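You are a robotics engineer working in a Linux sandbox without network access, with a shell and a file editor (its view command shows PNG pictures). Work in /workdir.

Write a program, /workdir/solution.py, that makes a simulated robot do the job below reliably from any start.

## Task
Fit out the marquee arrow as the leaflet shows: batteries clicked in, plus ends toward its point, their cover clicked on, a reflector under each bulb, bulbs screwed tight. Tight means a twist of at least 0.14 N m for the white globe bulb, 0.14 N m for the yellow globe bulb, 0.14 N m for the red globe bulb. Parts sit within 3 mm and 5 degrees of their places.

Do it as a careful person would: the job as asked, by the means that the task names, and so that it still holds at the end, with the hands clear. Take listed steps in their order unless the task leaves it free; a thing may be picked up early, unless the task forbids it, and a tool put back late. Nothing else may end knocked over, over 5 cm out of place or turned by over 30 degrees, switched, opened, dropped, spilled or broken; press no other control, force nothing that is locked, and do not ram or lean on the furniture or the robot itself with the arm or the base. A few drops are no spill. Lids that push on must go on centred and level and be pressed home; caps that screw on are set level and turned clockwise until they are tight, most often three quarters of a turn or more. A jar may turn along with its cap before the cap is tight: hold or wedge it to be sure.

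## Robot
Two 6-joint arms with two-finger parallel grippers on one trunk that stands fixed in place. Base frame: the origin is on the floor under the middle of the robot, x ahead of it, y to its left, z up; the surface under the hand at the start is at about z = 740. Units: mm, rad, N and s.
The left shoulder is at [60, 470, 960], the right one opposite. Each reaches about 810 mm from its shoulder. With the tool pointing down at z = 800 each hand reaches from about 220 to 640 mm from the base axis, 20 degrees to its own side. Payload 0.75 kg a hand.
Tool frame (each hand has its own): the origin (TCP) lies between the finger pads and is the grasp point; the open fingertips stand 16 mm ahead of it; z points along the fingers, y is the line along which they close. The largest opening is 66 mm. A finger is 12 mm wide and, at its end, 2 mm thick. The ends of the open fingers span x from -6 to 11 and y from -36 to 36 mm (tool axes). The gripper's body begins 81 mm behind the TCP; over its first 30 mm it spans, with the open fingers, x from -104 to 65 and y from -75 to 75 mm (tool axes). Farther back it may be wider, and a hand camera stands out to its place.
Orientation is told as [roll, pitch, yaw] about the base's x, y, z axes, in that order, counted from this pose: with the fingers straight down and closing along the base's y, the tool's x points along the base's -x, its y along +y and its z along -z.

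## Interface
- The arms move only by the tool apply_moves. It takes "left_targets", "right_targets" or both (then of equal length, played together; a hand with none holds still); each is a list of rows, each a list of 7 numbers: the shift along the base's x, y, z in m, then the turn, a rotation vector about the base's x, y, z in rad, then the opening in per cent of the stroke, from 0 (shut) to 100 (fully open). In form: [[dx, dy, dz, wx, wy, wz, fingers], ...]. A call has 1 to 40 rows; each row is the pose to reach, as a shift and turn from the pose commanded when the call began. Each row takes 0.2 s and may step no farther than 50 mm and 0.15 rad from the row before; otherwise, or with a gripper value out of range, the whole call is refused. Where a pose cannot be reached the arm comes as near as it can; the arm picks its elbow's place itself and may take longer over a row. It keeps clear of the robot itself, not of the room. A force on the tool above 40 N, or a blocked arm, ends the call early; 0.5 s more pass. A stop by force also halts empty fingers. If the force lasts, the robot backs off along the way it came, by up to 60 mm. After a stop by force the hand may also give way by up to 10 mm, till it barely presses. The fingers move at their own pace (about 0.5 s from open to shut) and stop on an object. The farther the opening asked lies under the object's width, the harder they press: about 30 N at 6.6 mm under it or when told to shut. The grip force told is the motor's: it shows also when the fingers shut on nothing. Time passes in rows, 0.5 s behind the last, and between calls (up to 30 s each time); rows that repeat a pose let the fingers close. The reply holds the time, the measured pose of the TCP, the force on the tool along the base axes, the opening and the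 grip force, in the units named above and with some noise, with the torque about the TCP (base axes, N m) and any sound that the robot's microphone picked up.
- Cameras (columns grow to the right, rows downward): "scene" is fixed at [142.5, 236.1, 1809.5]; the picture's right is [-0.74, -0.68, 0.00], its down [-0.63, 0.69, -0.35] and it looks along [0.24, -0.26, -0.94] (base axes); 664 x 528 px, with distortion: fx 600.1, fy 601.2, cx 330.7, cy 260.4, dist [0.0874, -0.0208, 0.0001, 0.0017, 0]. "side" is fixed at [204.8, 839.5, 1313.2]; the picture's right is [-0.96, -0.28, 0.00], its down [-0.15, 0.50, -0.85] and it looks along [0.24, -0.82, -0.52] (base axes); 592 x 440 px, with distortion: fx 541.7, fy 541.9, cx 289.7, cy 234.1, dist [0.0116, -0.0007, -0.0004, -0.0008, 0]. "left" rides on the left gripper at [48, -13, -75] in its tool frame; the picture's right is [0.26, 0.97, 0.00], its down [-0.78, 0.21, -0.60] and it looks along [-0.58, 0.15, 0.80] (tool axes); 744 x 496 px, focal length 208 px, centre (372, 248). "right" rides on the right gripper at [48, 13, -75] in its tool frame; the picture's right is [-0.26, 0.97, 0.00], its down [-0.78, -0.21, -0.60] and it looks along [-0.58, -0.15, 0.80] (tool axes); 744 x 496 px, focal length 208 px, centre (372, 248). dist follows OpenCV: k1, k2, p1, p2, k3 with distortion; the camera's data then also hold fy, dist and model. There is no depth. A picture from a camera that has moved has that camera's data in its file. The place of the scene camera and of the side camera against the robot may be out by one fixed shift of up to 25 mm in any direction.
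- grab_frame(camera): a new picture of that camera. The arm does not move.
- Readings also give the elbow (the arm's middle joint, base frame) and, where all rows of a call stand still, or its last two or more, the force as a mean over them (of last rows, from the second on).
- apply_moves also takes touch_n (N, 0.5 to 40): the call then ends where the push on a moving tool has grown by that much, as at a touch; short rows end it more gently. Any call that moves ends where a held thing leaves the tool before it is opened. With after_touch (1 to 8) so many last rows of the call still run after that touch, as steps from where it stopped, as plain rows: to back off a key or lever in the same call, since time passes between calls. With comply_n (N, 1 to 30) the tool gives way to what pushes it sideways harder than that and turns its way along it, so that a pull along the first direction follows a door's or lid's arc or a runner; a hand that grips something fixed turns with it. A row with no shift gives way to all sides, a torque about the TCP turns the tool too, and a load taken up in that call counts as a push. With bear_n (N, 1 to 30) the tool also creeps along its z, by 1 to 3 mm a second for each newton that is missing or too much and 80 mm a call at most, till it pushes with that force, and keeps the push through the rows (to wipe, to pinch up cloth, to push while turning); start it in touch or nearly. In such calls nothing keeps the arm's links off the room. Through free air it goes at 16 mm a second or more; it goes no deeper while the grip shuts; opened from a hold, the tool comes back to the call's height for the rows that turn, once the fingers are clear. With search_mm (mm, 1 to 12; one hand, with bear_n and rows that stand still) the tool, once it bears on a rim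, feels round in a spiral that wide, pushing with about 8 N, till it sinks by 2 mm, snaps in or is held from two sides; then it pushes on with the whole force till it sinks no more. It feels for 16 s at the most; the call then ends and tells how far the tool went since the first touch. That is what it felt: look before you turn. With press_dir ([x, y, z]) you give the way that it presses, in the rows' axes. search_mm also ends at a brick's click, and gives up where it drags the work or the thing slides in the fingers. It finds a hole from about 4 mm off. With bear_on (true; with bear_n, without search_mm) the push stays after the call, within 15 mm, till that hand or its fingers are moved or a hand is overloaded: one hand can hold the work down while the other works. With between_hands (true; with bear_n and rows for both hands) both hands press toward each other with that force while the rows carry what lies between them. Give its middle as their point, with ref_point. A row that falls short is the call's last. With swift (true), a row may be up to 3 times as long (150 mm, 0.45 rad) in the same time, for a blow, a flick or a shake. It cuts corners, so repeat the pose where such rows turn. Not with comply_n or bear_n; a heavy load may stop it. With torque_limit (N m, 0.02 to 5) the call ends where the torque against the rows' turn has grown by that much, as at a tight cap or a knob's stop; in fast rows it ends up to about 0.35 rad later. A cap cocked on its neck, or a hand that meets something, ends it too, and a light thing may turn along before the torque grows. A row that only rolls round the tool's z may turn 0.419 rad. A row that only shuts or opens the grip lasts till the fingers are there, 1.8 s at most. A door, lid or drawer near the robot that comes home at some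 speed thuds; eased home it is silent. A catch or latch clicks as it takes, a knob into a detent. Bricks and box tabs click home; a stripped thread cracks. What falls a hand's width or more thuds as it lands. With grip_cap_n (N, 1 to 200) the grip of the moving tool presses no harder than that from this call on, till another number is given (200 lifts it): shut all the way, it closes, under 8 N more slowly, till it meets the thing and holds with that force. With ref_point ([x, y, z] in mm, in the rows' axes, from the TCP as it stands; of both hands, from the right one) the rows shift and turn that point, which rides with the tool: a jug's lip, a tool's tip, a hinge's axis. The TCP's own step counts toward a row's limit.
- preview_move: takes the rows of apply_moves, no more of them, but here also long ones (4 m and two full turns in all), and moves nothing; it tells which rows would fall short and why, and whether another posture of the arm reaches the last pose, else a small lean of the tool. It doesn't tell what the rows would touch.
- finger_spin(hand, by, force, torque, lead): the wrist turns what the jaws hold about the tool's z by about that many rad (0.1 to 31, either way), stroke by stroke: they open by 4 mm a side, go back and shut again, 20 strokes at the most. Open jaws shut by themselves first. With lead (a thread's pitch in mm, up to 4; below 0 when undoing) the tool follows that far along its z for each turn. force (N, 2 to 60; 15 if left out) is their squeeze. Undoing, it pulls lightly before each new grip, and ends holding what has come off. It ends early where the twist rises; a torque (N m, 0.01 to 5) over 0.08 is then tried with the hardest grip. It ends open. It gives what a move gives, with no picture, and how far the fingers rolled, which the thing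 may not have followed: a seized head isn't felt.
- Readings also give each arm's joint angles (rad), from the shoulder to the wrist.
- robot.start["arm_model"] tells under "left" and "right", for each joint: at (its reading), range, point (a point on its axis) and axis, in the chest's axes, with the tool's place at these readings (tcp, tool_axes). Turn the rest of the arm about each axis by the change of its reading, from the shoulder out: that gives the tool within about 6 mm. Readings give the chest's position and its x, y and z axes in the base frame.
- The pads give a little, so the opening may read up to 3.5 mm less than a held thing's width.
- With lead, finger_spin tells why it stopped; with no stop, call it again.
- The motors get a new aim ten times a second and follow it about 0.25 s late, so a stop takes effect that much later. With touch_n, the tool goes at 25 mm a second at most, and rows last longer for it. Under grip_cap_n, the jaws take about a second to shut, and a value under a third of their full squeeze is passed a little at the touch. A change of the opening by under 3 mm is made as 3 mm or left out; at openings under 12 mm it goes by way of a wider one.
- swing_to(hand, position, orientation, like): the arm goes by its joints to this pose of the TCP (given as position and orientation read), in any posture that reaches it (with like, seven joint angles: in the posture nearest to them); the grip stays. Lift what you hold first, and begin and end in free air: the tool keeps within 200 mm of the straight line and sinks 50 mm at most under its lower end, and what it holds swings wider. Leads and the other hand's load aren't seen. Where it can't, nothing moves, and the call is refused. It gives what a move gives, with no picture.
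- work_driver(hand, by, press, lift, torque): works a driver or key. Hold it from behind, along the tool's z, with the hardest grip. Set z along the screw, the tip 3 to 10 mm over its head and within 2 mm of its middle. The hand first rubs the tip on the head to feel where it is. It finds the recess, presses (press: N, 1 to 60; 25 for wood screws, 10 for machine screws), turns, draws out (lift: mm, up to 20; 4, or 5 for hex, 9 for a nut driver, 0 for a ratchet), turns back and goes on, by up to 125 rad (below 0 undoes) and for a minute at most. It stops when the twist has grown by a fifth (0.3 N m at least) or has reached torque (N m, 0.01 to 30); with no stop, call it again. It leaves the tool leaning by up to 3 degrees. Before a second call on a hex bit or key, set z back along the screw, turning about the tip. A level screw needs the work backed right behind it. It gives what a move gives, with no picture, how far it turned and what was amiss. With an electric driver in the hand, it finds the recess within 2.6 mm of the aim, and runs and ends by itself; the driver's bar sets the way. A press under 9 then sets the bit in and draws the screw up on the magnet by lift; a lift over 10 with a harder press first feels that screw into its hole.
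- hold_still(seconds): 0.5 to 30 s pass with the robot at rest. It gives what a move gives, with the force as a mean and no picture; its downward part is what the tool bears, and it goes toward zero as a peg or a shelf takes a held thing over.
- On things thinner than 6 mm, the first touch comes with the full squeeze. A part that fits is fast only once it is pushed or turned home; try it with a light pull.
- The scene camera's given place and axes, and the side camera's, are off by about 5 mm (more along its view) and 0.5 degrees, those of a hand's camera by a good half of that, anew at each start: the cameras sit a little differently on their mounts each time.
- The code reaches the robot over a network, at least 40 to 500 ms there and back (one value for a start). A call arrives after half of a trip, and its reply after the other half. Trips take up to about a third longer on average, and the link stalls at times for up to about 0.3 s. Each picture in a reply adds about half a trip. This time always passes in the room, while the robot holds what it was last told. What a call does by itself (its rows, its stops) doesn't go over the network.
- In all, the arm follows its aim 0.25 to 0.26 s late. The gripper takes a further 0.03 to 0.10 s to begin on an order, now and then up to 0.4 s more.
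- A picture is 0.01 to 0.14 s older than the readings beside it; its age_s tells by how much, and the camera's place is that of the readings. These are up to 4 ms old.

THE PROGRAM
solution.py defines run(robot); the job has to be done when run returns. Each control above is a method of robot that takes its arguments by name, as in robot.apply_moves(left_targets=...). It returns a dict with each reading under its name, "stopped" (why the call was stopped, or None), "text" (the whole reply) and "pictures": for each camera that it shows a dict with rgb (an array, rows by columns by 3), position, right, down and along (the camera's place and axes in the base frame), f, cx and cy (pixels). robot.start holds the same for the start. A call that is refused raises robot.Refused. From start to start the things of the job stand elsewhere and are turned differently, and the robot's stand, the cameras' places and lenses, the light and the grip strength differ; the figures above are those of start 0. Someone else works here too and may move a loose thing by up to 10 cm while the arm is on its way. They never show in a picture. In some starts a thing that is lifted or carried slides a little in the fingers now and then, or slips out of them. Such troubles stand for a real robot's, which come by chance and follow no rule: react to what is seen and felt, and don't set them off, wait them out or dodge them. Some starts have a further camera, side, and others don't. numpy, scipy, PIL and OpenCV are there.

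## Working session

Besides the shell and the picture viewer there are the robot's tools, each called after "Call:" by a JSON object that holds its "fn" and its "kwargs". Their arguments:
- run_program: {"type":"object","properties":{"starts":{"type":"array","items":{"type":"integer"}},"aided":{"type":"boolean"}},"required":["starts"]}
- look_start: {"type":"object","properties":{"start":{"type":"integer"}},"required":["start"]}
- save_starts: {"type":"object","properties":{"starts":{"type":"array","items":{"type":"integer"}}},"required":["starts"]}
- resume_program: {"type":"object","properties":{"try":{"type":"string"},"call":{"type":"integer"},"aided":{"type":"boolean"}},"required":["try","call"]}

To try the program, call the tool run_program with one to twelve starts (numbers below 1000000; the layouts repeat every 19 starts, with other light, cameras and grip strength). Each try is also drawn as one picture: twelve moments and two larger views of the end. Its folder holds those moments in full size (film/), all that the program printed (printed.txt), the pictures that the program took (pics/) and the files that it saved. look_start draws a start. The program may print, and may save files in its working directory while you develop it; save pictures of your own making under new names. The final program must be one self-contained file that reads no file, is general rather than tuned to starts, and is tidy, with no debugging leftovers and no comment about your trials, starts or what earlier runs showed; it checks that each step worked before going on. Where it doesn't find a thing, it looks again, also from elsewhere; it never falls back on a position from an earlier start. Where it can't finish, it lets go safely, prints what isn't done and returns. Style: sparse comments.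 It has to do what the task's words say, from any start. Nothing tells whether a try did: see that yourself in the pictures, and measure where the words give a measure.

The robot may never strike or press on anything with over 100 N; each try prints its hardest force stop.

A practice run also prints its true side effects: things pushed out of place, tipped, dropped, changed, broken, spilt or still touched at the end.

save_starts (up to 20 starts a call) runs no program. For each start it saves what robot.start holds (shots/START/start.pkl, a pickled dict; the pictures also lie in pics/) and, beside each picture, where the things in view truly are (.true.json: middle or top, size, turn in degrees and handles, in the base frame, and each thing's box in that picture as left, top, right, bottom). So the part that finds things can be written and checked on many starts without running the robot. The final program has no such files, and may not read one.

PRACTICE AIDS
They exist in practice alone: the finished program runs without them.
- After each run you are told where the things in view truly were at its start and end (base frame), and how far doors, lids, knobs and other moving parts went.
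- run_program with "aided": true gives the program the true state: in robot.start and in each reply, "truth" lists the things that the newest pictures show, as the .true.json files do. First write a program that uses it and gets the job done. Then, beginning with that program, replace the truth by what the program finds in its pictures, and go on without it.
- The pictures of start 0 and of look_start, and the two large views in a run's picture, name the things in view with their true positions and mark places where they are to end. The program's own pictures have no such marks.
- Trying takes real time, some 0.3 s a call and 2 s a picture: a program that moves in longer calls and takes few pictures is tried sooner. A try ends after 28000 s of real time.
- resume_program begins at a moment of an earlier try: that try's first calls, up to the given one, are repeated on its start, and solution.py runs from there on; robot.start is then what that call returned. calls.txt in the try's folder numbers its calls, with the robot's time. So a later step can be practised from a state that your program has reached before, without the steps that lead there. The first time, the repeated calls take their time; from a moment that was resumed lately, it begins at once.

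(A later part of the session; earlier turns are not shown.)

```bash
cd /workdir && cat src/a_core.py
```

```text
"""Fits out the marquee arrow: batteries, cover, reflectors, bulbs."""
import copy
import itertools
import math
import re
from collections import namedtuple
from functools import cached_property, lru_cache

import cv2
import numpy as np
from scipy.optimize import least_squares
from scipy.sparse import csgraph, csr_matrix
from scipy.spatial.transform import Rotation

from harness import P, checkpoint, tb  #D
cv2.setNumThreads(1)

TABLE = 740.0
UP = np.array([0.0, 0.0, 1.0])
DOWNWARD = np.diag([-1.0, 1.0, -1.0])
STROKE, FINGERTIP = 66.0, 16.0
PLATE_FRONT, PLATE_TOP = 177.0, 834.0  # the plate that the arms stand on


class Trouble(Exception):
    """A step did not work."""


# ---------------------------------------------------------------- geometry

def vec(*values):
    return np.array(values, float)


def norm(v):
    return float(np.linalg.norm(v))


def unit(v):
    return v / (np.linalg.norm(v, axis=-1, keepdims=True) + 1e-12)


def rot(v):
    return cv2.Rodrigues(np.asarray(v, float))[0]


def rotvec(R):
    return Rotation.from_matrix(R).as_rotvec()


def rot_y(a):
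    c, s = math.cos(a), math.sin(a)
    return np.array([[c, 0, s], [0, 1, 0], [-s, 0, c]])


def rot_z(a):
    c, s = math.cos(a), math.sin(a)
    return np.array([[c, -s, 0], [s, c, 0], [0, 0, 1]])


def wrap(a):
    return (a + math.pi) % (2 * math.pi) - math.pi


def heading(v):
    return math.atan2(v[1], v[0])


def angle(a, b):
    return math.acos(np.clip(unit(a) @ unit(b), -1, 1))


def turn_onto(a, b):
    """The least rotation that takes direction a to direction b."""
    return rot(unit(np.cross(a, b)) * angle(a, b))


def framed(z, x):
    """The rotation with that z axis whose x axis is nearest to x."""
    y = unit(np.cross(z, x))
    return np.c_[np.cross(y, z), y, z]


class Pose:
    def __init__(self, p, R=None):
        self.p = np.array(p, float)
        self.R = np.eye(3) if R is None else R

    def __mul__(self, other):
        return Pose(self.p + self.R @ other.p, self.R @ other.R)

    def __call__(self, points):
        return np.asarray(points, float) @ self.R.T + self.p

    @property
    def inv(self):
        return Pose(-self.R.T @ self.p, self.R.T)

    @property
    def yaw(self):
        return heading(self.R[:, 0])

    def shifted(self, d):
        return Pose(self.p + d, self.R)

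    def nudged(self, x):
        return Pose(self.p + x[:3], rot(x[3:]) @ self.R)

    def minus(self, other):
        return np.r_[self.p - other.p, rotvec(self.R @ other.R.T)]


def flat(x, y, yaw, z=TABLE):
    return Pose([x, y, z], rot_z(yaw))


def pointing(p, yaw, lean=0.0):
    """Tool pose, fingers down, that leans toward its yaw about the closing line."""
    return Pose(p, rot_z(yaw) @ rot_y(-lean) @ DOWNWARD)


# -------------------------------------------------------------------- arms

class Chain:
    """Kinematics of one arm. Errors: 6 joint zeros, 3 shifts, 2 tilts, 3 lengths."""

    def __init__(self, model, chest, errors=np.zeros(14)):
        self.model, self.chest = model, chest
        points = np.array(model['point'])
        upper = points[3] - points[1]
        hand = np.array(model['tcp']) - points[5]
        side = model['axis'][0][2]
        self.signs = vec(side, 1, 1, side, 1, side)
        self.bend = math.atan2(norm(upper[:2]), upper[2]) - model['at'][1]
        self.lengths = vec(norm(upper), norm(points[5] - points[3]), norm(hand)) + errors[11:]
        self.zeros = errors[:6]
        self.base = Pose(chest + points[1] + errors[6:9], rot(np.r_[errors[9:11], 0]))
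        self.limits = np.delete(model['range'], 2, 0)

    def frames(self, q):
        q = q + self.zeros
        waist = self.base.R @ rot_z(q[0])
        elbow = self.base.p + self.lengths[0] * (waist @ rot_y(q[1] + self.bend))[:, 2]
        forearm = waist @ rot_y(q[1] + q[2]) @ rot_z(q[3])
        wrist = elbow + self.lengths[1] * forearm[:, 2]
        R = forearm @ rot_y(q[4]) @ rot_z(q[5])
        points = [self.base.p, self.base.p, elbow, wrist, wrist, wrist]
        axes = [waist[:, 2], waist[:, 1], waist[:, 1], forearm[:, 2], forearm[:, 1], R[:, 2]]
        return Pose(wrist + self.lengths[2] * R[:, 2], R), np.array(points), np.array(axes)

    def pose(self, q):
        return self.frames(q)[0]

    def jacobian(self, q):
        tool, points, axes = self.frames(q)
        return np.vstack([np.cross(axes, tool.p - points).T, axes.T])

    def span(self, tool):
        return norm(tool.p - self.lengths[2] * tool.R[:, 2] - self.base.p)

    def joints(self, tool, slack=1e-6):
        """Elbow-up joint angles; out of reach the arm is stretched toward the pose."""
        tool = self.base.inv * tool
        a, b, c = self.lengths
        w = tool.p - c * tool.R[:, 2]
        d = min(norm(w), a + b - slack)
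        q0 = heading(w)
        inner = math.acos(np.clip((a * a + d * d - b * b) / (2 * a * d), -1, 1))
        q1 = math.atan2(norm(w[:2]), w[2]) - inner - self.bend
        q2 = math.acos(np.clip((d * d - a * a - b * b) / (2 * a * b), -1, 1)) + self.bend
        M = (rot_z(q0) @ rot_y(q1 + q2)).T @ tool.R
        wrist = heading(M[:, 2]), math.acos(np.clip(M[2, 2], -1, 1)), math.atan2(M[2, 1], -M[2, 0])
        return vec(q0, q1, q2, *wrist) - self.zeros


class Arm:
    """Moves one arm in calibrated space and makes up for its joints' friction."""

    STIFFNESS = vec(150, 235, 235, 20, 20, 10)
    NOISE = vec(1.2, 2.0, 2.5, 4.0, 3.5, 4.0) * 1e-3
    SPAN = 594.0

    def __init__(self, robot, name):
        start = robot.start
        self.robot, self.name = robot, name
        self.side = 1 if name == 'left' else -1
        self.nominal = self.chain = Chain(start['arm_model'][name], np.array(start['chest position']))
        along = unit(vec(-0.5766, 0.1528 * self.side, 0.8026))
        right = unit(np.cross(np.cross(along, [0.256 * self.side, 0.9667, 0]), along))
        self.nominal_mount = self.mount = Pose([48.2, -12.75 * self.side, -75.0],
                                               np.c_[right, np.cross(along, right), along])
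        self.opening = STROKE
        self.read(start)
        self.command = Pose(self.nominal.pose(self.q).p, DOWNWARD)
        self.aim = self.nominal.joints(self.command)
        self.bias, self.play = np.zeros(6), vec(5.5, 12, 7.5, 2, 1.5, 4) * 1e-3
        self.bias = self.aim - self.aim_for(self.q)
        self.doubt = np.tile(np.diag([0.01, 0.002]) ** 2, (6, 1, 1))
        self.lost, self.clicked, self.held, self.load = False, False, None, np.zeros(6)

    @property
    def tool(self):
        return self.chain.pose(self.q)

    def read(self, reply):
        def get(key):
            return np.array(reply[f'{self.name}_{key}'], float)

        turn = Rotation.from_euler('xyz', get('orientation')).as_matrix()
        self.q = self.nominal.joints(Pose(get('position'), turn @ DOWNWARD))
        self.width = float(get('width'))
        self.force, self.torque = get('wrist_force'), get('torque')
        self.reply = reply

    def reaches(self, tool, margin=0.0):
        if self.chain.span(tool) > self.SPAN - margin:
            return False
        q = self.chain.joints(tool)
        inside = (q > self.chain.limits[:, 0] + 0.1) & (q < self.chain.limits[:, 1] - 0.1)
        if not (inside.all() and q[4] > 0.3 and abs(q[3]) < 1.5):
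            return False
        if tool.p[0] > PLATE_FRONT + 160:
            return True
        points = self.nominal.pose(q)(gripper_points(STROKE))
        return not ((points[:, 0] < PLATE_FRONT + 8) & (points[:, 2] < PLATE_TOP + 8)).any()

    def line(self, q, goal, pace=45.0):
        """Joint rows of an eased straight move from the joints q."""
        start, end = self.chain.pose(q), self.chain.joints(goal, 3.0)
        change = goal.minus(start)
        lean = np.cross(start.R[:, 2], goal.R[:, 2])
        lean = unit(lean) * angle(start.R[:, 2], goal.R[:, 2])
        steps = max(norm(change[:3]) / pace, norm(change[3:]) / 0.14, np.abs(end - q).max() / 0.2)
        count = int(1.3 * steps) + 2
        rows = []
        for t in np.linspace(0, 1, count + 1)[1:]:
            s = t + 0.3 * t * t * (1 - t) * 3 - 0.3 * t * (1 - t) ** 2
            row = self.chain.joints(Pose(start.p + s * change[:3], rot(s * lean) @ start.R), 3.0)
            row[5] = q[5] + s * (end[5] - q[5])
            rows.append(row)
        return rows

    def stretch(self, q):
        """How much more than usual the arm's own weight loads the shoulder."""
        wrist = self.nominal.frames(q)[1][3] - self.nominal.base.p
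        return vec(0, norm(wrist[:2]) / 555 - 0.72, 0, 0, 0, 0)

    def aim_for(self, q, way=0):
        """The motor aims under which the joints, coming that way, stop at q."""
        stretch = self.stretch(q)
        return q + self.bias - 0.04 * stretch + way * (1 + stretch) * self.play

    def aims(self, rows):
        """Motor aims that lead each joint through its friction; and each joint's last way."""
        aims, last, aim, way = [], self.q, self.aim - self.load, np.zeros(6)
        for row in rows:
            moving = np.abs(row - last) > 7e-4
            way = np.where(moving, np.sign(row - last), way)
            aim = np.where(moving, self.aim_for(row, way), aim)
            last = np.where(moving, row, last)
            aims.append(aim)
        return aims, way

    def strain(self, q, force):
        return self.chain.jacobian(q)[:3].T @ force / 1000 / self.STIFFNESS

    def send(self, aims, opening=None, **options):
        """Plays motor aims, split to the robot's limits; returns why it stopped, if it did."""
        if opening is not None:
            self.opening = min(opening, STROKE)
        rows, last = [], self.aim
        for aim in aims:
            step = self.nominal.pose(aim).minus(self.nominal.pose(last))
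            rolls = np.abs(aim - last)[:5].max() < 1e-9
            turn = abs(aim - last)[5] / 0.4 if rolls else norm(step[3:]) / 0.145
            parts = int(max(norm(step[:3]) / 48, turn)) + 1
            rows += [last + (aim - last) * (k + 1) / parts for k in range(parts)]
            last = aim
        while rows:
            targets = []
            for aim in rows[:40]:
                change = self.nominal.pose(aim).minus(self.command)
                if norm(change[3:]) > 2.9:
                    break
                targets.append([*(change[:3] / 1000), *change[3:], 100 * self.opening / STROKE])
            try:
                reply = self.robot.apply_moves(**{self.name + '_targets': targets}, **options)
            except self.robot.Refused as refusal:
                raise Trouble(str(refusal))
            self.aim = rows[len(targets) - 1]
            self.command = self.nominal.pose(self.aim)
            rows = rows[len(targets):]
            self.read(reply)
            self.clicked |= bool(re.search('heard.*(snap|click)', reply['text']))
            if reply['stopped']:
                self.resync()
                return reply['stopped']
        return None

    def resync(self):
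        """Guesses the robot's commanded pose after the robot itself has changed it."""
        self.aim, self.lost, self.load = self.aim_for(self.q), True, np.zeros(6)
        self.command = self.nominal.pose(self.aim)

    def follow(self, rows, opening=None, force=None, **options):
        """Moves through joint rows against a force; with none it learns the joints' sag and friction."""
        before = self.q
        aims, way = self.aims(rows)
        forces = np.broadcast_to(0 if force is None else force, (len(rows), 3))
        loads = np.array([self.strain(row, force) for row, force in zip(rows, forces)])
        self.load = loads[-1]
        stopped = self.send(aims + loads, opening, **options)
        if force is None and not stopped:
            if not self.lost and norm(self.tool.p - self.chain.pose(rows[-1]).p) > 30:
                self.resync()
                return 'the arm fell short'
            self.learn(way, np.abs(np.array(rows) - before).max(0))
        return stopped

    def learn(self, way, travel):
        if self.lost:
            self.aim, self.lost = self.aim_for(self.q, way), False
            self.command = self.nominal.pose(self.aim)
            self.doubt[:, 0, 0] += (2 * self.NOISE + self.play * (way == 0)) ** 2
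            return
        self.doubt[:, 0, 0] += (0.25 * self.NOISE) ** 2 + (0.012 * min(travel[:5].max(), 0.4)) ** 2
        self.doubt[:, 1, 1] += (0.002 * min(travel[:5].max(), 0.4)) ** 2
        surprises = self.aim - self.aim_for(self.q, way)
        for k in np.flatnonzero(way):
            h = vec(1, way[k])
            gain = self.doubt[k] @ h / (h @ self.doubt[k] @ h + self.NOISE[k] ** 2)
            self.bias[k] += gain[0] * surprises[k]
            self.play[k] = max(0, self.play[k] + gain[1] * surprises[k])
            self.doubt[k] -= np.outer(gain, h @ self.doubt[k])

    def move(self, *goals, opening=None, pace=45.0, force=None):
        rows = [self.q]
        for goal in goals:
            rows += self.line(rows[-1], goal, pace)
        stopped = self.follow(rows[1:], opening, force)
        if stopped:
            raise Trouble(stopped)

    def settle(self, goal, within=0.6, tries=4):
        """Corrects the pose until the tool is within so many mm of the goal."""
        for _ in range(tries):
            error = self.tool.minus(goal)
            if norm(error[:3] * [1, 1, 0.5]) + 30 * norm(error[3:]) < within + 0.15:
                break
            self.move(goal, pace=12.0)

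    def bear(self, q, force):
        """Presses with a force from where the joints q would put the tool."""
        self.load = self.strain(q, force)
        aim = self.aim_for(q) + self.load
        return self.send([(self.aim + aim) / 2, aim])

    def relax(self):
        return self.bear(self.q, np.zeros(3))

    def grip(self, opening, force=200):
        self.send([self.aim] * 2, opening, grip_cap_n=force)

    def look(self):
        picture = self.robot.grab_frame(camera=self.name)['pictures'][self.name]
        view = View(picture)
        self.q = view.q = self.nominal.joints(view.pose * self.nominal_mount.inv)
        view.arm, view.width = self, self.width
        view.pose = self.tool * self.mount
        return view
```

```bash
cd /workdir && cat src/f_bench.py; cat dev/j.py; cat build.py; cat trc
```

```text
# --------------------------------------------------------------- the bench

BATTERY_SEAT, COVER_SEAT, BULB_SEAT, THREAD, PITCH = 15.0, 16.0, 48.0, 9.0, 3.0
MARGIN = 0.06  # room kept under a point of the hand, per mm that it lies from the tool's origin
ALL_WAYS = unit(np.array(list(np.ndindex(3, 3, 3))) - 1.0)
LYING = Pose([0, 0, 0], rot_y(math.pi / 2))
# Balls, as x, y, z and radius in its own frame, that together hold a part.
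BALLS = {'battery': [[0, 0, z, 7.5] for z in range(-20, 21, 5)],
         'reflector': [[r * math.cos(a), r * math.sin(a), z, 5] for a in ROUND[::2] for r, z in ((20, 12), (12, 5))],
         'cover': ([[x, y, 4, 6] for x in range(-28, 29, 7) for y in range(-24, 25, 8)]
                   + [[x, 0, 15, 6] for x in range(-10, 11, 5)]),
         **dict.fromkeys(BULBS, [[0, 0, 0, GLOBE], [0, 0, -19, 9.5], [0, 0, -27, 6.5], [0, 0, -32, 6.5]])}


class Part:
    def __init__(self, kind, pose, eye=None, score=1.0):
        self.kind, self.pose, self.eye, self.score = kind, pose, eye, score

    def near(self, pose, within):
        return norm((self.pose.p - pose.p)[:2]) < within

    @property
    def surface(self):
        balls = self.balls
        return np.vstack([balls[:, :3] + balls[:, 3:] * way for way in ALL_WAYS])

    @property
    def balls(self):
        balls = np.array(BALLS[self.kind], float)
        return np.c_[self.pose(balls[:, :3]), balls[:, 3]]


class Awkward(Trouble):
    """The held part has to be laid down and taken anew."""


class Missing(Trouble):
    def __init__(self, part, complaint='is not where it was seen'):
        super().__init__(f'the {part.kind} {complaint}')
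        self.part = part


@lru_cache(None)
def gripper_points(opening):
    """Points on the fingers, the gripper's body and the camera, in the tool frame."""
    points = []
    for back in (0, 3, 7, 12, 18, 25, 33, 42, 52, 65, 85):
        for x in np.linspace(max(-1.6 - 0.36 * back, -27), min(8 + 0.2 * back + 0.5 * max(0, back - 50), 27), 3):
            for y in (0.1 * back, min(2.4 + 0.426 * back, 28)):
                points += [[x, side * (opening / 2 + y), FINGERTIP - back] for side in (1, -1)]
    points += [[x, y, -81] for x in np.linspace(-104, 65, 12) for y in np.linspace(-75, 75, 11) if min(abs(x), abs(y)) < 46]
    points += [[x, y, -111] for x in (-108, 70) for y in np.linspace(-45, 45, 7)]
    return np.array(points + [[x, y, -68] for x in (40, 60) for y in (-28, -14, 0, 14, 28)])


def cells(points):
    """Columns and rows of points in the maps."""
    return ((np.asarray(points)[..., :2] - GRID[0, 0]) / PIXEL)[..., ::-1]


def stamp(heights, corners, top, filled=True):
    layer, polygon = np.zeros_like(heights), [np.int32(cells(corners) * 16)]
    if filled:
        cv2.fillPoly(layer, polygon, top, shift=4)
    else:
        cv2.polylines(layer, polygon, True, top, 2, shift=4)
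    np.maximum(heights, layer, out=heights)


def stamp_ball(heights, centre, radius):
    column, row = cells(centre).round().astype(int)
    window = slice(max(row - 12, 0), max(row + 13, 0)), slice(max(column - 12, 0), max(column + 13, 0))
    rise = radius ** 2 - ((GRID[window] - centre[:2]) ** 2).sum(-1)
    heights[window] = np.maximum(heights[window], (centre[2] + np.sqrt(np.abs(rise))) * (rise > 0))


def widened(heights, margin):
    size = 2 * round(margin / PIXEL) + 1
    return cv2.dilate(heights, cv2.getStructuringElement(cv2.MORPH_ELLIPSE, (size, size)))


def headroom(heights, poses, points):
    """For each pose, how far the lowest of the points that ride on it is above what lies under it."""
    world = np.einsum('nij,kj->nki', [pose.R for pose in poses], points) + np.array([pose.p for pose in poses])[:, None]
    return (world[..., 2] - MARGIN * np.linalg.norm(points, axis=1) - sample(heights, cells(world).round())).min(1)


class Bench:
    """What is known of the table: trays, clutter, the arrow with its fitted parts, and loose parts."""

    def __init__(self, arrow, trays, clutter):
        self.arrow, self.home, self.trays = arrow, arrow, trays
        self.loose, self.fitted, self.begun = [], set(), None
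        self.ground = np.full(GRID.shape[:2], TABLE, np.float32)
        for name, tray in trays.items():
            stamp(self.ground, tray(rectangle(*TRAYS[name])), TRAY_FLOOR)
            stamp(self.ground, tray(rectangle(*np.subtract(TRAYS[name], 2))), TRAY_RIM, filled=False)
        stamp(self.ground, trays['right'](rectangle(70, 100, 45)), RACK_TOP)
        corners = np.vstack([trays[name](rectangle(*TRAYS[name])) for name in trays] + [arrow(lifted(OUTLINE, 0))])
        self.known = cv2.convexHull(np.float32(corners[:, :2]))[:, 0].astype(float)
        self.inside = np.float32(depth_inside(self.known, GRID))
        clutter = np.uint8((clutter > 0) & (self.inside < -5))
        depth = cv2.distanceTransform(clutter, cv2.DIST_L2, 3) * PIXEL
        self.ground = np.maximum(self.ground, (TABLE + np.minimum(30 + 1.4 * depth, 150)) * clutter).astype(np.float32)

    @staticmethod
    def seat(kind, k):
        """Where a part belongs, in the arrow's frame."""
        if kind == 'battery':
            return LYING.shifted(HOLDER + [0, (0, SLOT_PITCH, -SLOT_PITCH)[k], BATTERY_SEAT])
        if kind == 'cover':
            return Pose(HOLDER + COVER_SEAT * UP)
        return Pose(SOCKETS[k] + UP * (FLOOR if kind == 'reflector' else BULB_SEAT))

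    @property
    def filled(self):
        """The seats that have a part in them, home or not."""
        return self.fitted | ({self.begun} - {None})

    def ground_at(self, point):
        return float(sample(self.ground, cells([point]).round())[0])

    def serves(self, states, arm, point, reach):
        """Whether the arm can press down on that point of the arrow, in each of the arrow's states."""
        world = placed(states, point)
        near = np.linalg.norm((world - arm.chain.base.p)[..., :2], axis=-1) < reach
        return (near & (world[..., 0] > PLATE_FRONT + 78) & (sample(self.inside, cells(world)) > 0))[..., 0]

    def at_home(self, states, within):
        return np.linalg.norm(placed(states, OUTLINE) - placed(state_of(self.home), OUTLINE), axis=-1).max(-1) < within

    def heights(self, without=None, arrow=True, walls=True):
        heights, outline = self.ground.copy(), self.arrow(lifted(OUTLINE, 0))
        parts = [part for part in self.loose if arrow or depth_inside(outline, part.pose.p) < -12]
        if arrow:
            stamp(heights, outline, ARROW_FOOT + FLOOR)
            stamp(heights, outline, ARROW_FOOT + WALL_TOP * walls, filled=False)
            for half, middle, top in ((29, 0, 8), (8, -21, 22), (8, 21, 22)):
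                stamp(heights, self.arrow(rectangle(half, 28.5, HOLDER[0] + middle)), ARROW_FOOT + top)
            for socket in SOCKETS:
                stamp(heights, self.arrow(arc(socket, SOCKET_RADIUS, ROUND, None)[0]), ARROW_FOOT + SOCKET_TOP)
            parts += [Part(kind, self.arrow * self.seat(kind, k)) for kind, k in self.fitted]
        for part in parts:
            if part is not without:
                for ball in part.balls:
                    stamp_ball(heights, ball[:3], ball[3])
        return heights


# -------------------------------------------------------- moving the arrow

RIM = np.vstack([segment(a, b, out, int(norm(b - a) / 12) + 2, None)[0] for a, b, _, out in walls()])
WEIGHT_CENTRE, OVERHANG = vec(-10, 0, 0), 125


def state_of(arrow):
    return vec(*arrow.p[:2], arrow.yaw)


def placed(states, points):
    """Where points of the arrow lie in each state."""
    x, y, yaw = np.moveaxis(np.asarray(states)[..., None], -2, 0)
    c, s, (u, v) = np.cos(yaw), np.sin(yaw), np.atleast_2d(points).T[:2]
    return lifted(np.stack([x + c * u - s * v, y + s * u + c * v], -1), TABLE)


def drag_load(before, after):
    """Force and moment about its origin that slide the arrow, per unit of friction, in its own frame."""
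    feet = lifted(OUTLINE, 0)
    ways = unit((before.inv * after)(feet) - feet)
    return ways.mean(0), np.cross(feet, ways).mean(0)[2]


class Routes:
    """The ways along which the arrow can slide over the table from where it is. A state is x, y, yaw."""

    STEP = vec(10, 10, math.radians(7.5))
    LEVER = vec(1, 1, 160)

    def __init__(self, bench):
        self.bench, self.start = bench, state_of(bench.arrow)
        blocked = (bench.heights(arrow=False) > TABLE + 1) | (GRID[..., 0] < PLATE_FRONT - 10)
        blocked |= bench.inside < np.where(GRID[..., 0] > bench.known[:, 0].mean(), -60, -OVERHANG)
        self.gaps = cv2.distanceTransform(np.uint8(~blocked), cv2.DIST_L2, 5) * PIXEL - 1
        self.least = min(6.0, float(self.gap(self.start)) - 2)
        counts = vec(30, 24, 24).astype(int)
        axes = [np.arange(-n, n + (k < 2)) for k, n in enumerate(counts)]
        self.states = self.start + np.stack(np.meshgrid(*axes, indexing='ij'), -1) * self.STEP
        gap = np.stack([self.gap(states) for states in self.states])
        toll = np.where(gap >= self.least, 1 + (np.maximum(0, 25 - gap) / 9) ** 2, np.inf)
        toll[[0, -1]] = toll[:, [0, -1]] = np.inf
        index, links = np.arange(toll.size).reshape(toll.shape), []
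        for step in np.array(list(np.ndindex(3, 3, 3))[14:]) - 1:
            cost = norm(step * self.STEP * self.LEVER) * (toll + np.roll(toll, step, (0, 1, 2))) / 2
            links.append([a[np.isfinite(cost)] for a in (cost, index, np.roll(index, step, (0, 1, 2)))])
        cost, a, b = (np.concatenate(column) for column in zip(*links))
        self.links = np.r_[cost, cost], np.r_[a, b], np.r_[b, a]
        self.states, self.toll = self.states.reshape(-1, 3), toll.ravel()
        self.costs, self.before = self.spread(np.where(index == index[tuple(counts)], 0, np.inf).ravel())

    def spread(self, prices):
        """For each state the least sum of a way's cost and the price at its end; and the next state on it."""
        count, ends, (cost, a, b) = len(prices), np.flatnonzero(np.isfinite(prices)), self.links
        graph = csr_matrix((np.r_[cost, prices[ends] + 1], (np.r_[a, np.full(len(ends), count)], np.r_[b, ends])),
                           shape=(count + 1,) * 2)
        return [column[:count] for column in csgraph.dijkstra(graph, indices=count, return_predecessors=True)]

    def gap(self, states):
        """The arrow's distance from other things; below zero where it might tip off the table."""
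        held = sample(self.bench.inside, cells(placed(states, WEIGHT_CENTRE)))[..., 0] > 25
        return np.where(held, sample(self.gaps, cells(placed(states, RIM))).min(-1), -99)

    def toward(self, goals):
        """Corners of the way to the first of some sets of states, with an eye on the later ones."""
        prices = np.zeros(len(self.states))
        for goal in goals[:0:-1]:
            if np.isfinite(self.costs[goal]).any():
                prices = np.where(goal, prices + 3 * self.toll, np.inf)
                prices = np.minimum(prices, self.spread(prices)[0] + 250)
        total = np.where(goals[0], self.costs + prices + 10 * self.toll, np.inf)
        if not np.isfinite(total.min()):
            raise Trouble('the arrow cannot be slid into reach')
        way = [int(np.argmin(total))]
        while self.before[way[-1]] < len(total):
            way.append(self.before[way[-1]])
        way = self.states[way[::-1]]
        way[:, 2] = np.unwrap(way[:, 2])
        gaps, corners, k = self.gap(way), [way[0]], 0
        while k < len(way) - 1:
            k = next(n for n in range(len(way) - 1, k, -1) if n == k + 1 or self.direct(way[k:n + 1], gaps[k:n + 1]))
            corners.append(way[k])
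        return corners

    def direct(self, way, gaps):
        wanted = np.minimum(np.interp(np.linspace(0, 1, 40), np.linspace(0, 1, len(gaps)), gaps) - 3, 16)
        return bool((self.gap(np.linspace(way[0], way[-1], 40)) >= np.maximum(wanted, self.least - 1)).all())
def main(robot):
    job = restore() if RESUME else Job(robot)
    stop = int(RESUME[2]) if len(RESUME) > 2 else 14
    if not hasattr(job, 'steps'): job.steps = STEPS
    for h in job.hands: h.clicked = False
    try:
        if stop < 14:
            if not job.bench: job.set_up()
            for _ in job.remaining[:stop]:
                checkpoint(job, job.remaining[0]); job.insist(job.fit)
            checkpoint(job, 'cut')
        else:
            job.work()
    except Trouble as t:
        P('GAVE UP', t, job.remaining)
    job.leave()
    P('time', job.hands[1].reply['time_s'], job.hands[0].reply['time_s'])
"""python3 build.py            -> final solution.py
python3 build.py exp.py [resume_dir call] -> dev solution (dev/cur.py + harness + experiment)"""
import sys,glob,shutil
src=''.join(open(f).read() for f in sorted(glob.glob('/workdir/src/*.py')))
open('/workdir/dev/cur.py','w').write(src)
if len(sys.argv)==1:
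    open('/workdir/solution.py','w').write(''.join(l for l in src.splitlines(True) if not l.rstrip().endswith('#D')))
elif sys.argv[1]!='-':
    exp=open(sys.argv[1]).read()
    res=sys.argv[2:] 
    open('/workdir/solution.py','w').write(f'''import sys
sys.path.insert(0,'/workdir/dev')
from cur import *
import cur, harness
from harness import checkpoint, restore, truth, P
RESUME={res!r}
{exp}
def run(robot):
    harness.launch(robot, main, RESUME)
''')
#!/bin/bash
# tr RUN [tail lines]
cat /workdir/runs/$1*/trace.txt | sed 's/\.0\([],]\)/\1/g; s/  */ /g; s/\[ /[/g; s/ \]/]/g' | cut -c1-${W:-230} | tail -${2:-1000}
```

```bash
cd /workdir && python3 build.py dev/j.py && cat solution.py | head -12
```

```text
import sys
sys.path.insert(0,'/workdir/dev')
from cur import *
import cur, harness
from harness import checkpoint, restore, truth, P
RESUME=[]
def main(robot):
    job = restore() if RESUME else Job(robot)
    stop = int(RESUME[2]) if len(RESUME) > 2 else 14
    if not hasattr(job, 'steps'): job.steps = STEPS
    for h in job.hands: h.clicked = False
    try:
```

Call:
{"fn": "run_program", "kwargs": {"starts": [21,25,29,33,34,3], "aided": true}}

```text
start 21: the program ran to its end; ended at 1334 s after 712 calls; force stops 0; side effects: none; picture: runs/026_start21/film.png
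truly, at the start (base frame, mm): red marquee arrow middle [457.0, 23.0, 752.0], turned -178.0 degrees; silver reflector middle [420.0, 405.0, 752.0], turned 90.0 degrees; silver reflector middle [420.0, 327.0, 752.0], turned 90.0 degrees; silver reflector middle [420.0, 249.0, 752.0], turned 90.0 degrees; silver reflector middle [515.0, 369.0, 752.0], turned 90.0 degrees; silver reflector middle [559.0, 291.0, 752.0], turned -156.0 degrees; green battery middle [335.0, 398.0, 751.0], turned -90.0 degrees; green battery middle [335.0, 328.0, 751.0], turned 90.0 degrees; green battery middle [335.0, 258.0, 751.0], turned -90.0 degrees; battery cover middle [359.0, -311.0, 754.0], turned -117.0 degrees; white globe bulb middle [447.0, -393.0, 775.0], turned 91.0 degrees; white globe bulb middle [572.0, -274.0, 773.0], turned -58.0 degrees; yellow globe bulb middle [538.0, -425.0, 775.0], turned 91.0 degrees; yellow globe bulb middle [446.0, -313.0, 775.0], turned 91.0 degrees; red globe bulb middle [536.0, -351.0, 775.0], turned 91.0 degrees; reflector tray middle [445.0, 327.0, 746.0], turned -90.0 degrees
truly, at the end (base frame, mm): red marquee arrow middle [437.0, 17.0, 752.0], turned -176.0 degrees; silver reflector middle [505.0, 20.0, 753.0], turned -48.0 degrees; silver reflector middle [435.0, 16.0, 753.0], turned 82.0 degrees; silver reflector middle [384.0, -32.0, 753.0], turned -176.0 degrees; silver reflector middle [378.0, 58.0, 753.0], turned 84.0 degrees; silver reflector middle [325.0, 9.0, 753.0], turned 153.0 degrees; green battery middle [575.0, 26.0, 756.0], turned -177.0 degrees; green battery middle [576.0, 8.0, 756.0], turned -176.0 degrees; green battery middle [574.0, 44.0, 756.0], turned -177.0 degrees; battery cover middle [575.0, 26.0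, 769.0], turned -176.0 degrees; white globe bulb middle [435.0, 17.0, 781.0], turned -34.0 degrees; white globe bulb middle [505.0, 21.0, 781.0], turned 156.0 degrees; yellow globe bulb middle [384.0, -32.0, 781.0], turned -24.0 degrees; yellow globe bulb middle [378.0, 58.0, 781.0], turned -35.0 degrees; red globe bulb middle [325.0, 9.0, 781.0], turned -35.0 degrees; bulb tray middle [445.0, -353.0, 749.0], turned -89.0 degrees

start 25: the program ran to its end; ended at 1000 s after 640 calls; force stops 7, the hardest at 44 N; side effects: al bulb4 on the floor; al arrow is still touched; al cover is still touched; al bulb3 is still touched; al cup4 is still touched; picture: runs/026_start25/film.png
truly, at the start (base frame, mm): red marquee arrow middle [514.0, 31.0, 752.0], turned -92.0 degrees; silver reflector middle [410.0, 490.0, 752.0], turned 96.0 degrees; silver reflector middle [417.0, 412.0, 752.0], turned 96.0 degrees; silver reflector middle [425.0, 335.0, 752.0], turned 96.0 degrees; silver reflector middle [508.0, 463.0, 752.0], turned 96.0 degrees; silver reflector middle [516.0, 380.0, 752.0], turned 96.0 degrees; green battery middle [326.0, 474.0, 751.0], turned -84.0 degrees; green battery middle [333.0, 404.0, 751.0], turned 96.0 degrees; green battery middle [340.0, 334.0, 751.0], turned -84.0 degrees; battery cover middle [366.0, -306.0, 754.0], turned -92.0 degrees; white globe bulb middle [451.0, -349.0, 775.0], turned 88.0 degrees; white globe bulb middle [622.0, -233.0, 766.0], turned -10.0 degrees; yellow globe bulb middle [539.0, -386.0, 775.0], turned 88.0 degrees; yellow globe bulb middle [454.0, -269.0, 775.0], turned 88.0 degrees; red globe bulb middle [487.0, -204.0, 776.0], turned 74.0 degrees; reflector tray middle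 [442.0, 415.0, 746.0], turned -84.0 degrees
truly, at the end (base frame, mm): red marquee arrow middle [327.0, -201.0, 765.0], turned -9.0 degrees; silver reflector middle [388.0, -165.0, 773.0], turned -117.0 degrees; silver reflector middle [259.0, -189.0, 757.0], turned 57.0 degrees; silver reflector middle [328.0, -201.0, 765.0], turned 100.0 degrees; silver reflector middle [435.0, -218.0, 778.0], turned -34.0 degrees; silver reflector middle [374.0, -253.0, 770.0], turned 27.0 degrees; green battery middle [191.0, -179.0, 752.0], turned -10.0 degrees; green battery middle [194.0, -161.0, 753.0], turned -10.0 degrees; green battery middle [188.0, -197.0, 752.0], turned -10.0 degrees; battery cover middle [189.0, -179.0, 765.0], turned 171.0 degrees; white globe bulb middle [479.0, -319.0, 775.0], turned 99.0 degrees; white globe bulb middle [645.0, -251.0, 762.0], turned -25.0 degrees; yellow globe bulb middle [363.0, -203.0, 788.0], turned 7.0 degrees; yellow globe bulb middle [371.0, -255.0, 798.0], turned 129.0 degrees; red globe bulb middle [-28.0, -1103.0, 22.0], turned -57.0 degrees; bulb tray middle [473.0, -280.0, 749.0], turned -80.0 degrees
Trying again: the red is not between the fingers
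Trying again: the red is not where it was seen
Trying again: the red is not where it was seen
Trying again: the arrow is not where it was
Trying again: the yellow is not where it was seen
Trying again: the bulb is not in its socket
Trying again: the arrow is not where it was
Trying again: stopped in row 4 (right hand): the force on the tool passed its limit at 40 N (the readings are from after the stop); the commanded pose is now the measured one
Trying again: stopped in row 4 (right hand): the force on the tool passed its limit at 40 N (the readings are from after the stop); the commanded pose is now the measured one
Trying again: stopped in row 4 (right hand): the force on the tool passed its limit at 40 N (the readings are from after the stop); the commanded pose is now the measured one
Trying again: stopped in row 3 (right hand): the force on the tool passed its limit at 40 N (the readings are from after the stop); the commanded pose is now the measured one
Trying again: stopped in row 2 (right hand): the force on the tool passed its limit at 40 N (the readings are from after the stop); the commanded pose is now the measured one
Trying again: stopped in row 4 (right hand): the force on the tool passed its limit at 44 N (the readings are from after the stop); the commanded pose is now the measured one
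The right hand could not be cleared: stopped in row 4 (right hand): the force on the tool passed its limit at 44 N (the readings are from after the stop); the commanded pose is now the measured one

start 29: the program ran to its end; ended at 1657 s after 997 calls; force stops 0; side effects: none; picture: runs/026_start29/film.png
truly, at the start (base frame, mm): red marquee arrow middle [575.0, 42.0, 752.0], turned -91.0 degrees; silver reflector middle [513.0, 443.0, 752.0], turned 90.0 degrees; silver reflector middle [513.0, 365.0, 752.0], turned 90.0 degrees; silver reflector middle [513.0, 287.0, 752.0], turned 90.0 degrees; silver reflector middle [608.0, 407.0, 752.0], turned 90.0 degrees; silver reflector middle [608.0, 323.0, 752.0], turned 90.0 degrees; green battery middle [428.0, 435.0, 751.0], turned -90.0 degrees; green battery middle [428.0, 365.0, 751.0], turned 90.0 degrees; green battery middle [428.0, 295.0, 751.0], turned -90.0 degrees; battery cover middle [463.0, -307.0, 754.0], turned -90.0 degrees; white globe bulb middle [538.0, -345.0, 775.0], turned 90.0 degrees; white globe bulb middle [523.0, -164.0, 766.0], turned 90.0 degrees; yellow globe bulb middle [628.0, -379.0, 775.0], turned 90.0 degrees; yellow globe bulb middle [538.0, -265.0, 775.0], turned 90.0 degrees; red globe bulb middle [628.0, -305.0, 775.0], turned 90.0 degrees; bulb tray middle [538.0, -305.0, 749.0], turned -90.0 degrees
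truly, at the end (base frame, mm): red marquee arrow middle [438.0, 7.0, 752.0], turned -36.0 degrees; silver reflector middle [383.0, 47.0, 752.0], turned 11.0 degrees; silver reflector middle [440.0, 6.0, 753.0], turned 47.0 degrees; silver reflector middle [509.0, 11.0, 753.0], turned -156.0 degrees; silver reflector middle [456.0, -62.0, 753.0], turned 29.0 degrees; silver reflector middle [528.0, -59.0, 754.0], turned 149.0 degrees; green battery middle [327.0, 88.0, 754.0], turned -37.0 degrees; green battery middle [338.0, 103.0, 754.0], turned -37.0 degrees; green battery middle [316.0, 73.0, 754.0], turned -37.0 degrees; battery cover middle [327.0, 88.0, 767.0], turned 143.0 degrees; white globe bulb middle [440.0, 6.0, 781.0], turned 6.0 degrees; white globe bulb middle [383.0, 47.0, 780.0], turned 138.0 degrees; yellow globe bulb middle [510.0, 10.0, 781.0], turned 14.0 degrees; yellow globe bulb middle [457.0, -63.0, 781.0], turned 8.0 degrees; red globe bulb middle [529.0, -59.0, 782.0], turned 0.0 degrees; reflector tray middle [537.0, 365.0, 746.0], turned -90.0 degrees
Trying again: the reflector is not where it was seen
Trying again: the reflector is not seen in the hand
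Trying again: stopped in row 1 (left hand): the held thing left the tool; the commanded pose is now the measured one
Trying again: the arrow is not where it was
Trying again: the fingers missed the white
Trying again: stopped in row 14 (left hand): the arm was blocked; the commanded pose is now the measured one
Trying again: stopped in row 10 (left hand): the arm was blocked; the commanded pose is now the measured one
Trying again: stopped in row 9 (left hand): the arm was blocked; the commanded pose is now the measured one
Trying again: stopped in row 8 (left hand): the arm was blocked; the commanded pose is now the measured one
Trying again: stopped in row 9 (left hand): the arm was blocked; the commanded pose is now the measured one
Trying again: stopped in row 9 (left hand): the arm was blocked; the commanded pose is now the measured one
Trying again: stopped in row 9 (left hand): the arm was blocked; the commanded pose is now the measured one
Trying again: stopped in row 8 (left hand): the arm was blocked; the commanded pose is now the measured one
Trying again: stopped in row 8 (left hand): the arm was blocked; the commanded pose is now the measured one

start 33: the program ran to its end; ended at 1508 s after 1081 calls; force stops 0; side effects: none; picture: runs/026_start33/film.png
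truly, at the start (base frame, mm): red marquee arrow middle [454.0, -16.0, 752.0], turned -169.0 degrees; silver reflector middle [427.0, 423.0, 752.0], turned 84.0 degrees; silver reflector middle [419.0, 346.0, 752.0], turned 84.0 degrees; silver reflector middle [410.0, 268.0, 752.0], turned 84.0 degrees; silver reflector middle [546.0, 371.0, 752.0], turned 170.0 degrees; silver reflector middle [508.0, 293.0, 752.0], turned 84.0 degrees; green battery middle [342.0, 425.0, 751.0], turned -96.0 degrees; green battery middle [334.0, 355.0, 751.0], turned 84.0 degrees; green battery middle [326.0, 285.0, 751.0], turned -96.0 degrees; battery cover middle [353.0, -253.0, 754.0], turned 49.0 degrees; white globe bulb middle [449.0, -349.0, 775.0], turned 94.0 degrees; white globe bulb middle [532.0, -229.0, 775.0], turned 94.0 degrees; yellow globe bulb middle [541.0, -377.0, 775.0], turned 94.0 degrees; yellow globe bulb middle [444.0, -269.0, 775.0], turned 94.0 degrees; red globe bulb middle [601.0, -189.0, 755.0], turned 79.0 degrees; reflector tray middle [443.0, 343.0, 746.0], turned -96.0 degrees
truly, at the end (base frame, mm): red marquee arrow middle [433.0, -6.0, 752.0], turned -172.0 degrees; silver reflector middle [500.0, 2.0, 753.0], turned -11.0 degrees; silver reflector middle [430.0, -8.0, 753.0], turned 80.0 degrees; silver reflector middle [383.0, -57.0, 753.0], turned -158.0 degrees; silver reflector middle [321.0, -21.0, 753.0], turned 120.0 degrees; silver reflector middle [371.0, 31.0, 753.0], turned 89.0 degrees; green battery middle [569.0, 12.0, 756.0], turned -172.0 degrees; green battery middle [572.0, -6.0, 756.0], turned -172.0 degrees; green battery middle [567.0, 30.0, 756.0], turned -173.0 degrees; battery cover middle [569.0, 12.0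, 769.0], turned 7.0 degrees; white globe bulb middle [431.0, -7.0, 781.0], turned -39.0 degrees; white globe bulb middle [500.0, 3.0, 781.0], turned -60.0 degrees; yellow globe bulb middle [383.0, -58.0, 781.0], turned -25.0 degrees; yellow globe bulb middle [371.0, 31.0, 781.0], turned -40.0 degrees; red globe bulb middle [322.0, -21.0, 781.0], turned 7.0 degrees; reflector tray middle [444.0, 342.0, 746.0], turned -97.0 degrees
Trying again: the battery cannot be put in as it is held
Trying again: the battery cannot be put in as it is held
Trying again: the battery cannot be put in as it is held
Trying again: the battery cannot be put in as it is held
Trying again: the battery cannot be put in as it is held

start 34: the program ran to its end; ended at 1386 s after 814 calls; force stops 0; side effects: none; picture: runs/026_start34/film.png
truly, at the start (base frame, mm): red marquee arrow middle [508.0, 11.0, 752.0], turned 172.0 degrees; silver reflector middle [474.0, 422.0, 752.0], turned 92.0 degrees; silver reflector middle [476.0, 344.0, 752.0], turned 92.0 degrees; silver reflector middle [478.0, 266.0, 752.0], turned 92.0 degrees; silver reflector middle [570.0, 388.0, 752.0], turned 92.0 degrees; silver reflector middle [572.0, 304.0, 752.0], turned 92.0 degrees; green battery middle [389.0, 412.0, 751.0], turned -88.0 degrees; green battery middle [391.0, 342.0, 751.0], turned 92.0 degrees; green battery middle [393.0, 272.0, 751.0], turned -88.0 degrees; battery cover middle [401.0, -305.0, 754.0], turned -90.0 degrees; white globe bulb middle [488.0, -345.0, 775.0], turned 90.0 degrees; white globe bulb middle [727.0, -312.0, 755.0], turned 176.0 degrees; yellow globe bulb middle [578.0, -379.0, 775.0], turned 90.0 degrees; yellow globe bulb middle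 [488.0, -265.0, 775.0], turned 90.0 degrees; red globe bulb middle [448.0, -208.0, 766.0], turned -117.0 degrees; bulb tray middle [488.0, -305.0, 749.0], turned -90.0 degrees
truly, at the end (base frame, mm): red marquee arrow middle [496.0, 8.0, 752.0], turned 174.0 degrees; silver reflector middle [563.0, 2.0, 753.0], turned -64.0 degrees; silver reflector middle [495.0, 8.0, 753.0], turned 76.0 degrees; silver reflector middle [436.0, -32.0, 753.0], turned 67.0 degrees; silver reflector middle [444.0, 59.0, 753.0], turned 56.0 degrees; silver reflector middle [384.0, 19.0, 753.0], turned 36.0 degrees; green battery middle [634.0, -5.0, 756.0], turned 174.0 degrees; green battery middle [632.0, -23.0, 756.0], turned 175.0 degrees; green battery middle [636.0, 13.0, 756.0], turned 174.0 degrees; battery cover middle [634.0, -5.0, 769.0], turned 174.0 degrees; white globe bulb middle [494.0, 9.0, 781.0], turned -55.0 degrees; white globe bulb middle [564.0, 2.0, 781.0], turned -20.0 degrees; yellow globe bulb middle [436.0, -31.0, 781.0], turned -55.0 degrees; yellow globe bulb middle [445.0, 59.0, 781.0], turned -66.0 degrees; red globe bulb middle [385.0, 19.0, 781.0], turned -30.0 degrees; reflector tray middle [501.0, 345.0, 746.0], turned -88.0 degrees

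start 3: the program ran to its end; ended at 1089 s after 701 calls; force stops 0; side effects: none; picture: runs/026_start3/film.png
truly, at the start (base frame, mm): red marquee arrow middle [463.0, -20.0, 752.0], turned -90.0 degrees; silver reflector middle [440.0, 422.0, 752.0], turned 80.0 degrees; silver reflector middle [426.0, 345.0, 752.0], turned 80.0 degrees; silver reflector middle [413.0, 269.0, 752.0], turned 80.0 degrees; silver reflector middle [527.0, 370.0, 752.0], turned 80.0 degrees; silver reflector middle [512.0, 288.0, 752.0], turned 80.0 degrees; green battery middle [355.0, 429.0, 751.0], turned -100.0 degrees; green battery middle [342.0, 360.0, 751.0], turned 80.0 degrees; green battery middle [330.0, 291.0, 751.0], turned -100.0 degrees; battery cover middle [350.0, -353.0, 754.0], turned -89.0 degrees; white globe bulb middle [437.0, -391.0, 775.0], turned 91.0 degrees; white globe bulb middle [649.0, -268.0, 755.0], turned -109.0 degrees; yellow globe bulb middle [528.0, -424.0, 775.0], turned 91.0 degrees; yellow globe bulb middle [436.0, -311.0, 775.0], turned 91.0 degrees; red globe bulb middle [527.0, -350.0, 775.0], turned 91.0 degrees; reflector tray middle [451.0, 341.0, 746.0], turned -100.0 degrees
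truly, at the end (base frame, mm): red marquee arrow middle [449.0, -20.0, 752.0], turned -89.0 degrees; silver reflector middle [447.0, 49.0, 753.0], turned -111.0 degrees; silver reflector middle [449.0, -22.0, 753.0], turned -36.0 degrees; silver reflector middle [496.0, -74.0, 753.0], turned 102.0 degrees; silver reflector middle [406.0, -77.0, 753.0], turned -26.0 degrees; silver reflector middle [452.0, -132.0, 753.0], turned -48.0 degrees; green battery middle [446.0, 118.0, 756.0], turned -89.0 degrees; green battery middle [464.0, 119.0, 756.0], turned -89.0 degrees; green battery middle [428.0, 118.0, 756.0], turned -89.0 degrees; battery cover middle [446.0, 118.0, 769.0], turned 91.0 degrees; white globe bulb middle [449.0, -22.0, 781.0], turned -97.0 degrees; white globe bulb middle [447.0, 48.0, 781.0], turned -56.0 degrees; yellow globe bulb middle [495.0, -75.0, 781.0], turned -97.0 degrees; yellow globe bulb middle [405.0, -77.0, 781.0], turned -117.0 degrees; red globe bulb middle [451.0, -132.0, 781.0], turned -107.0 degrees; reflector tray middle [451.0, 341.0, 746.0], turned -100.0 degrees
Trying again: the cover is not where it was seen
```

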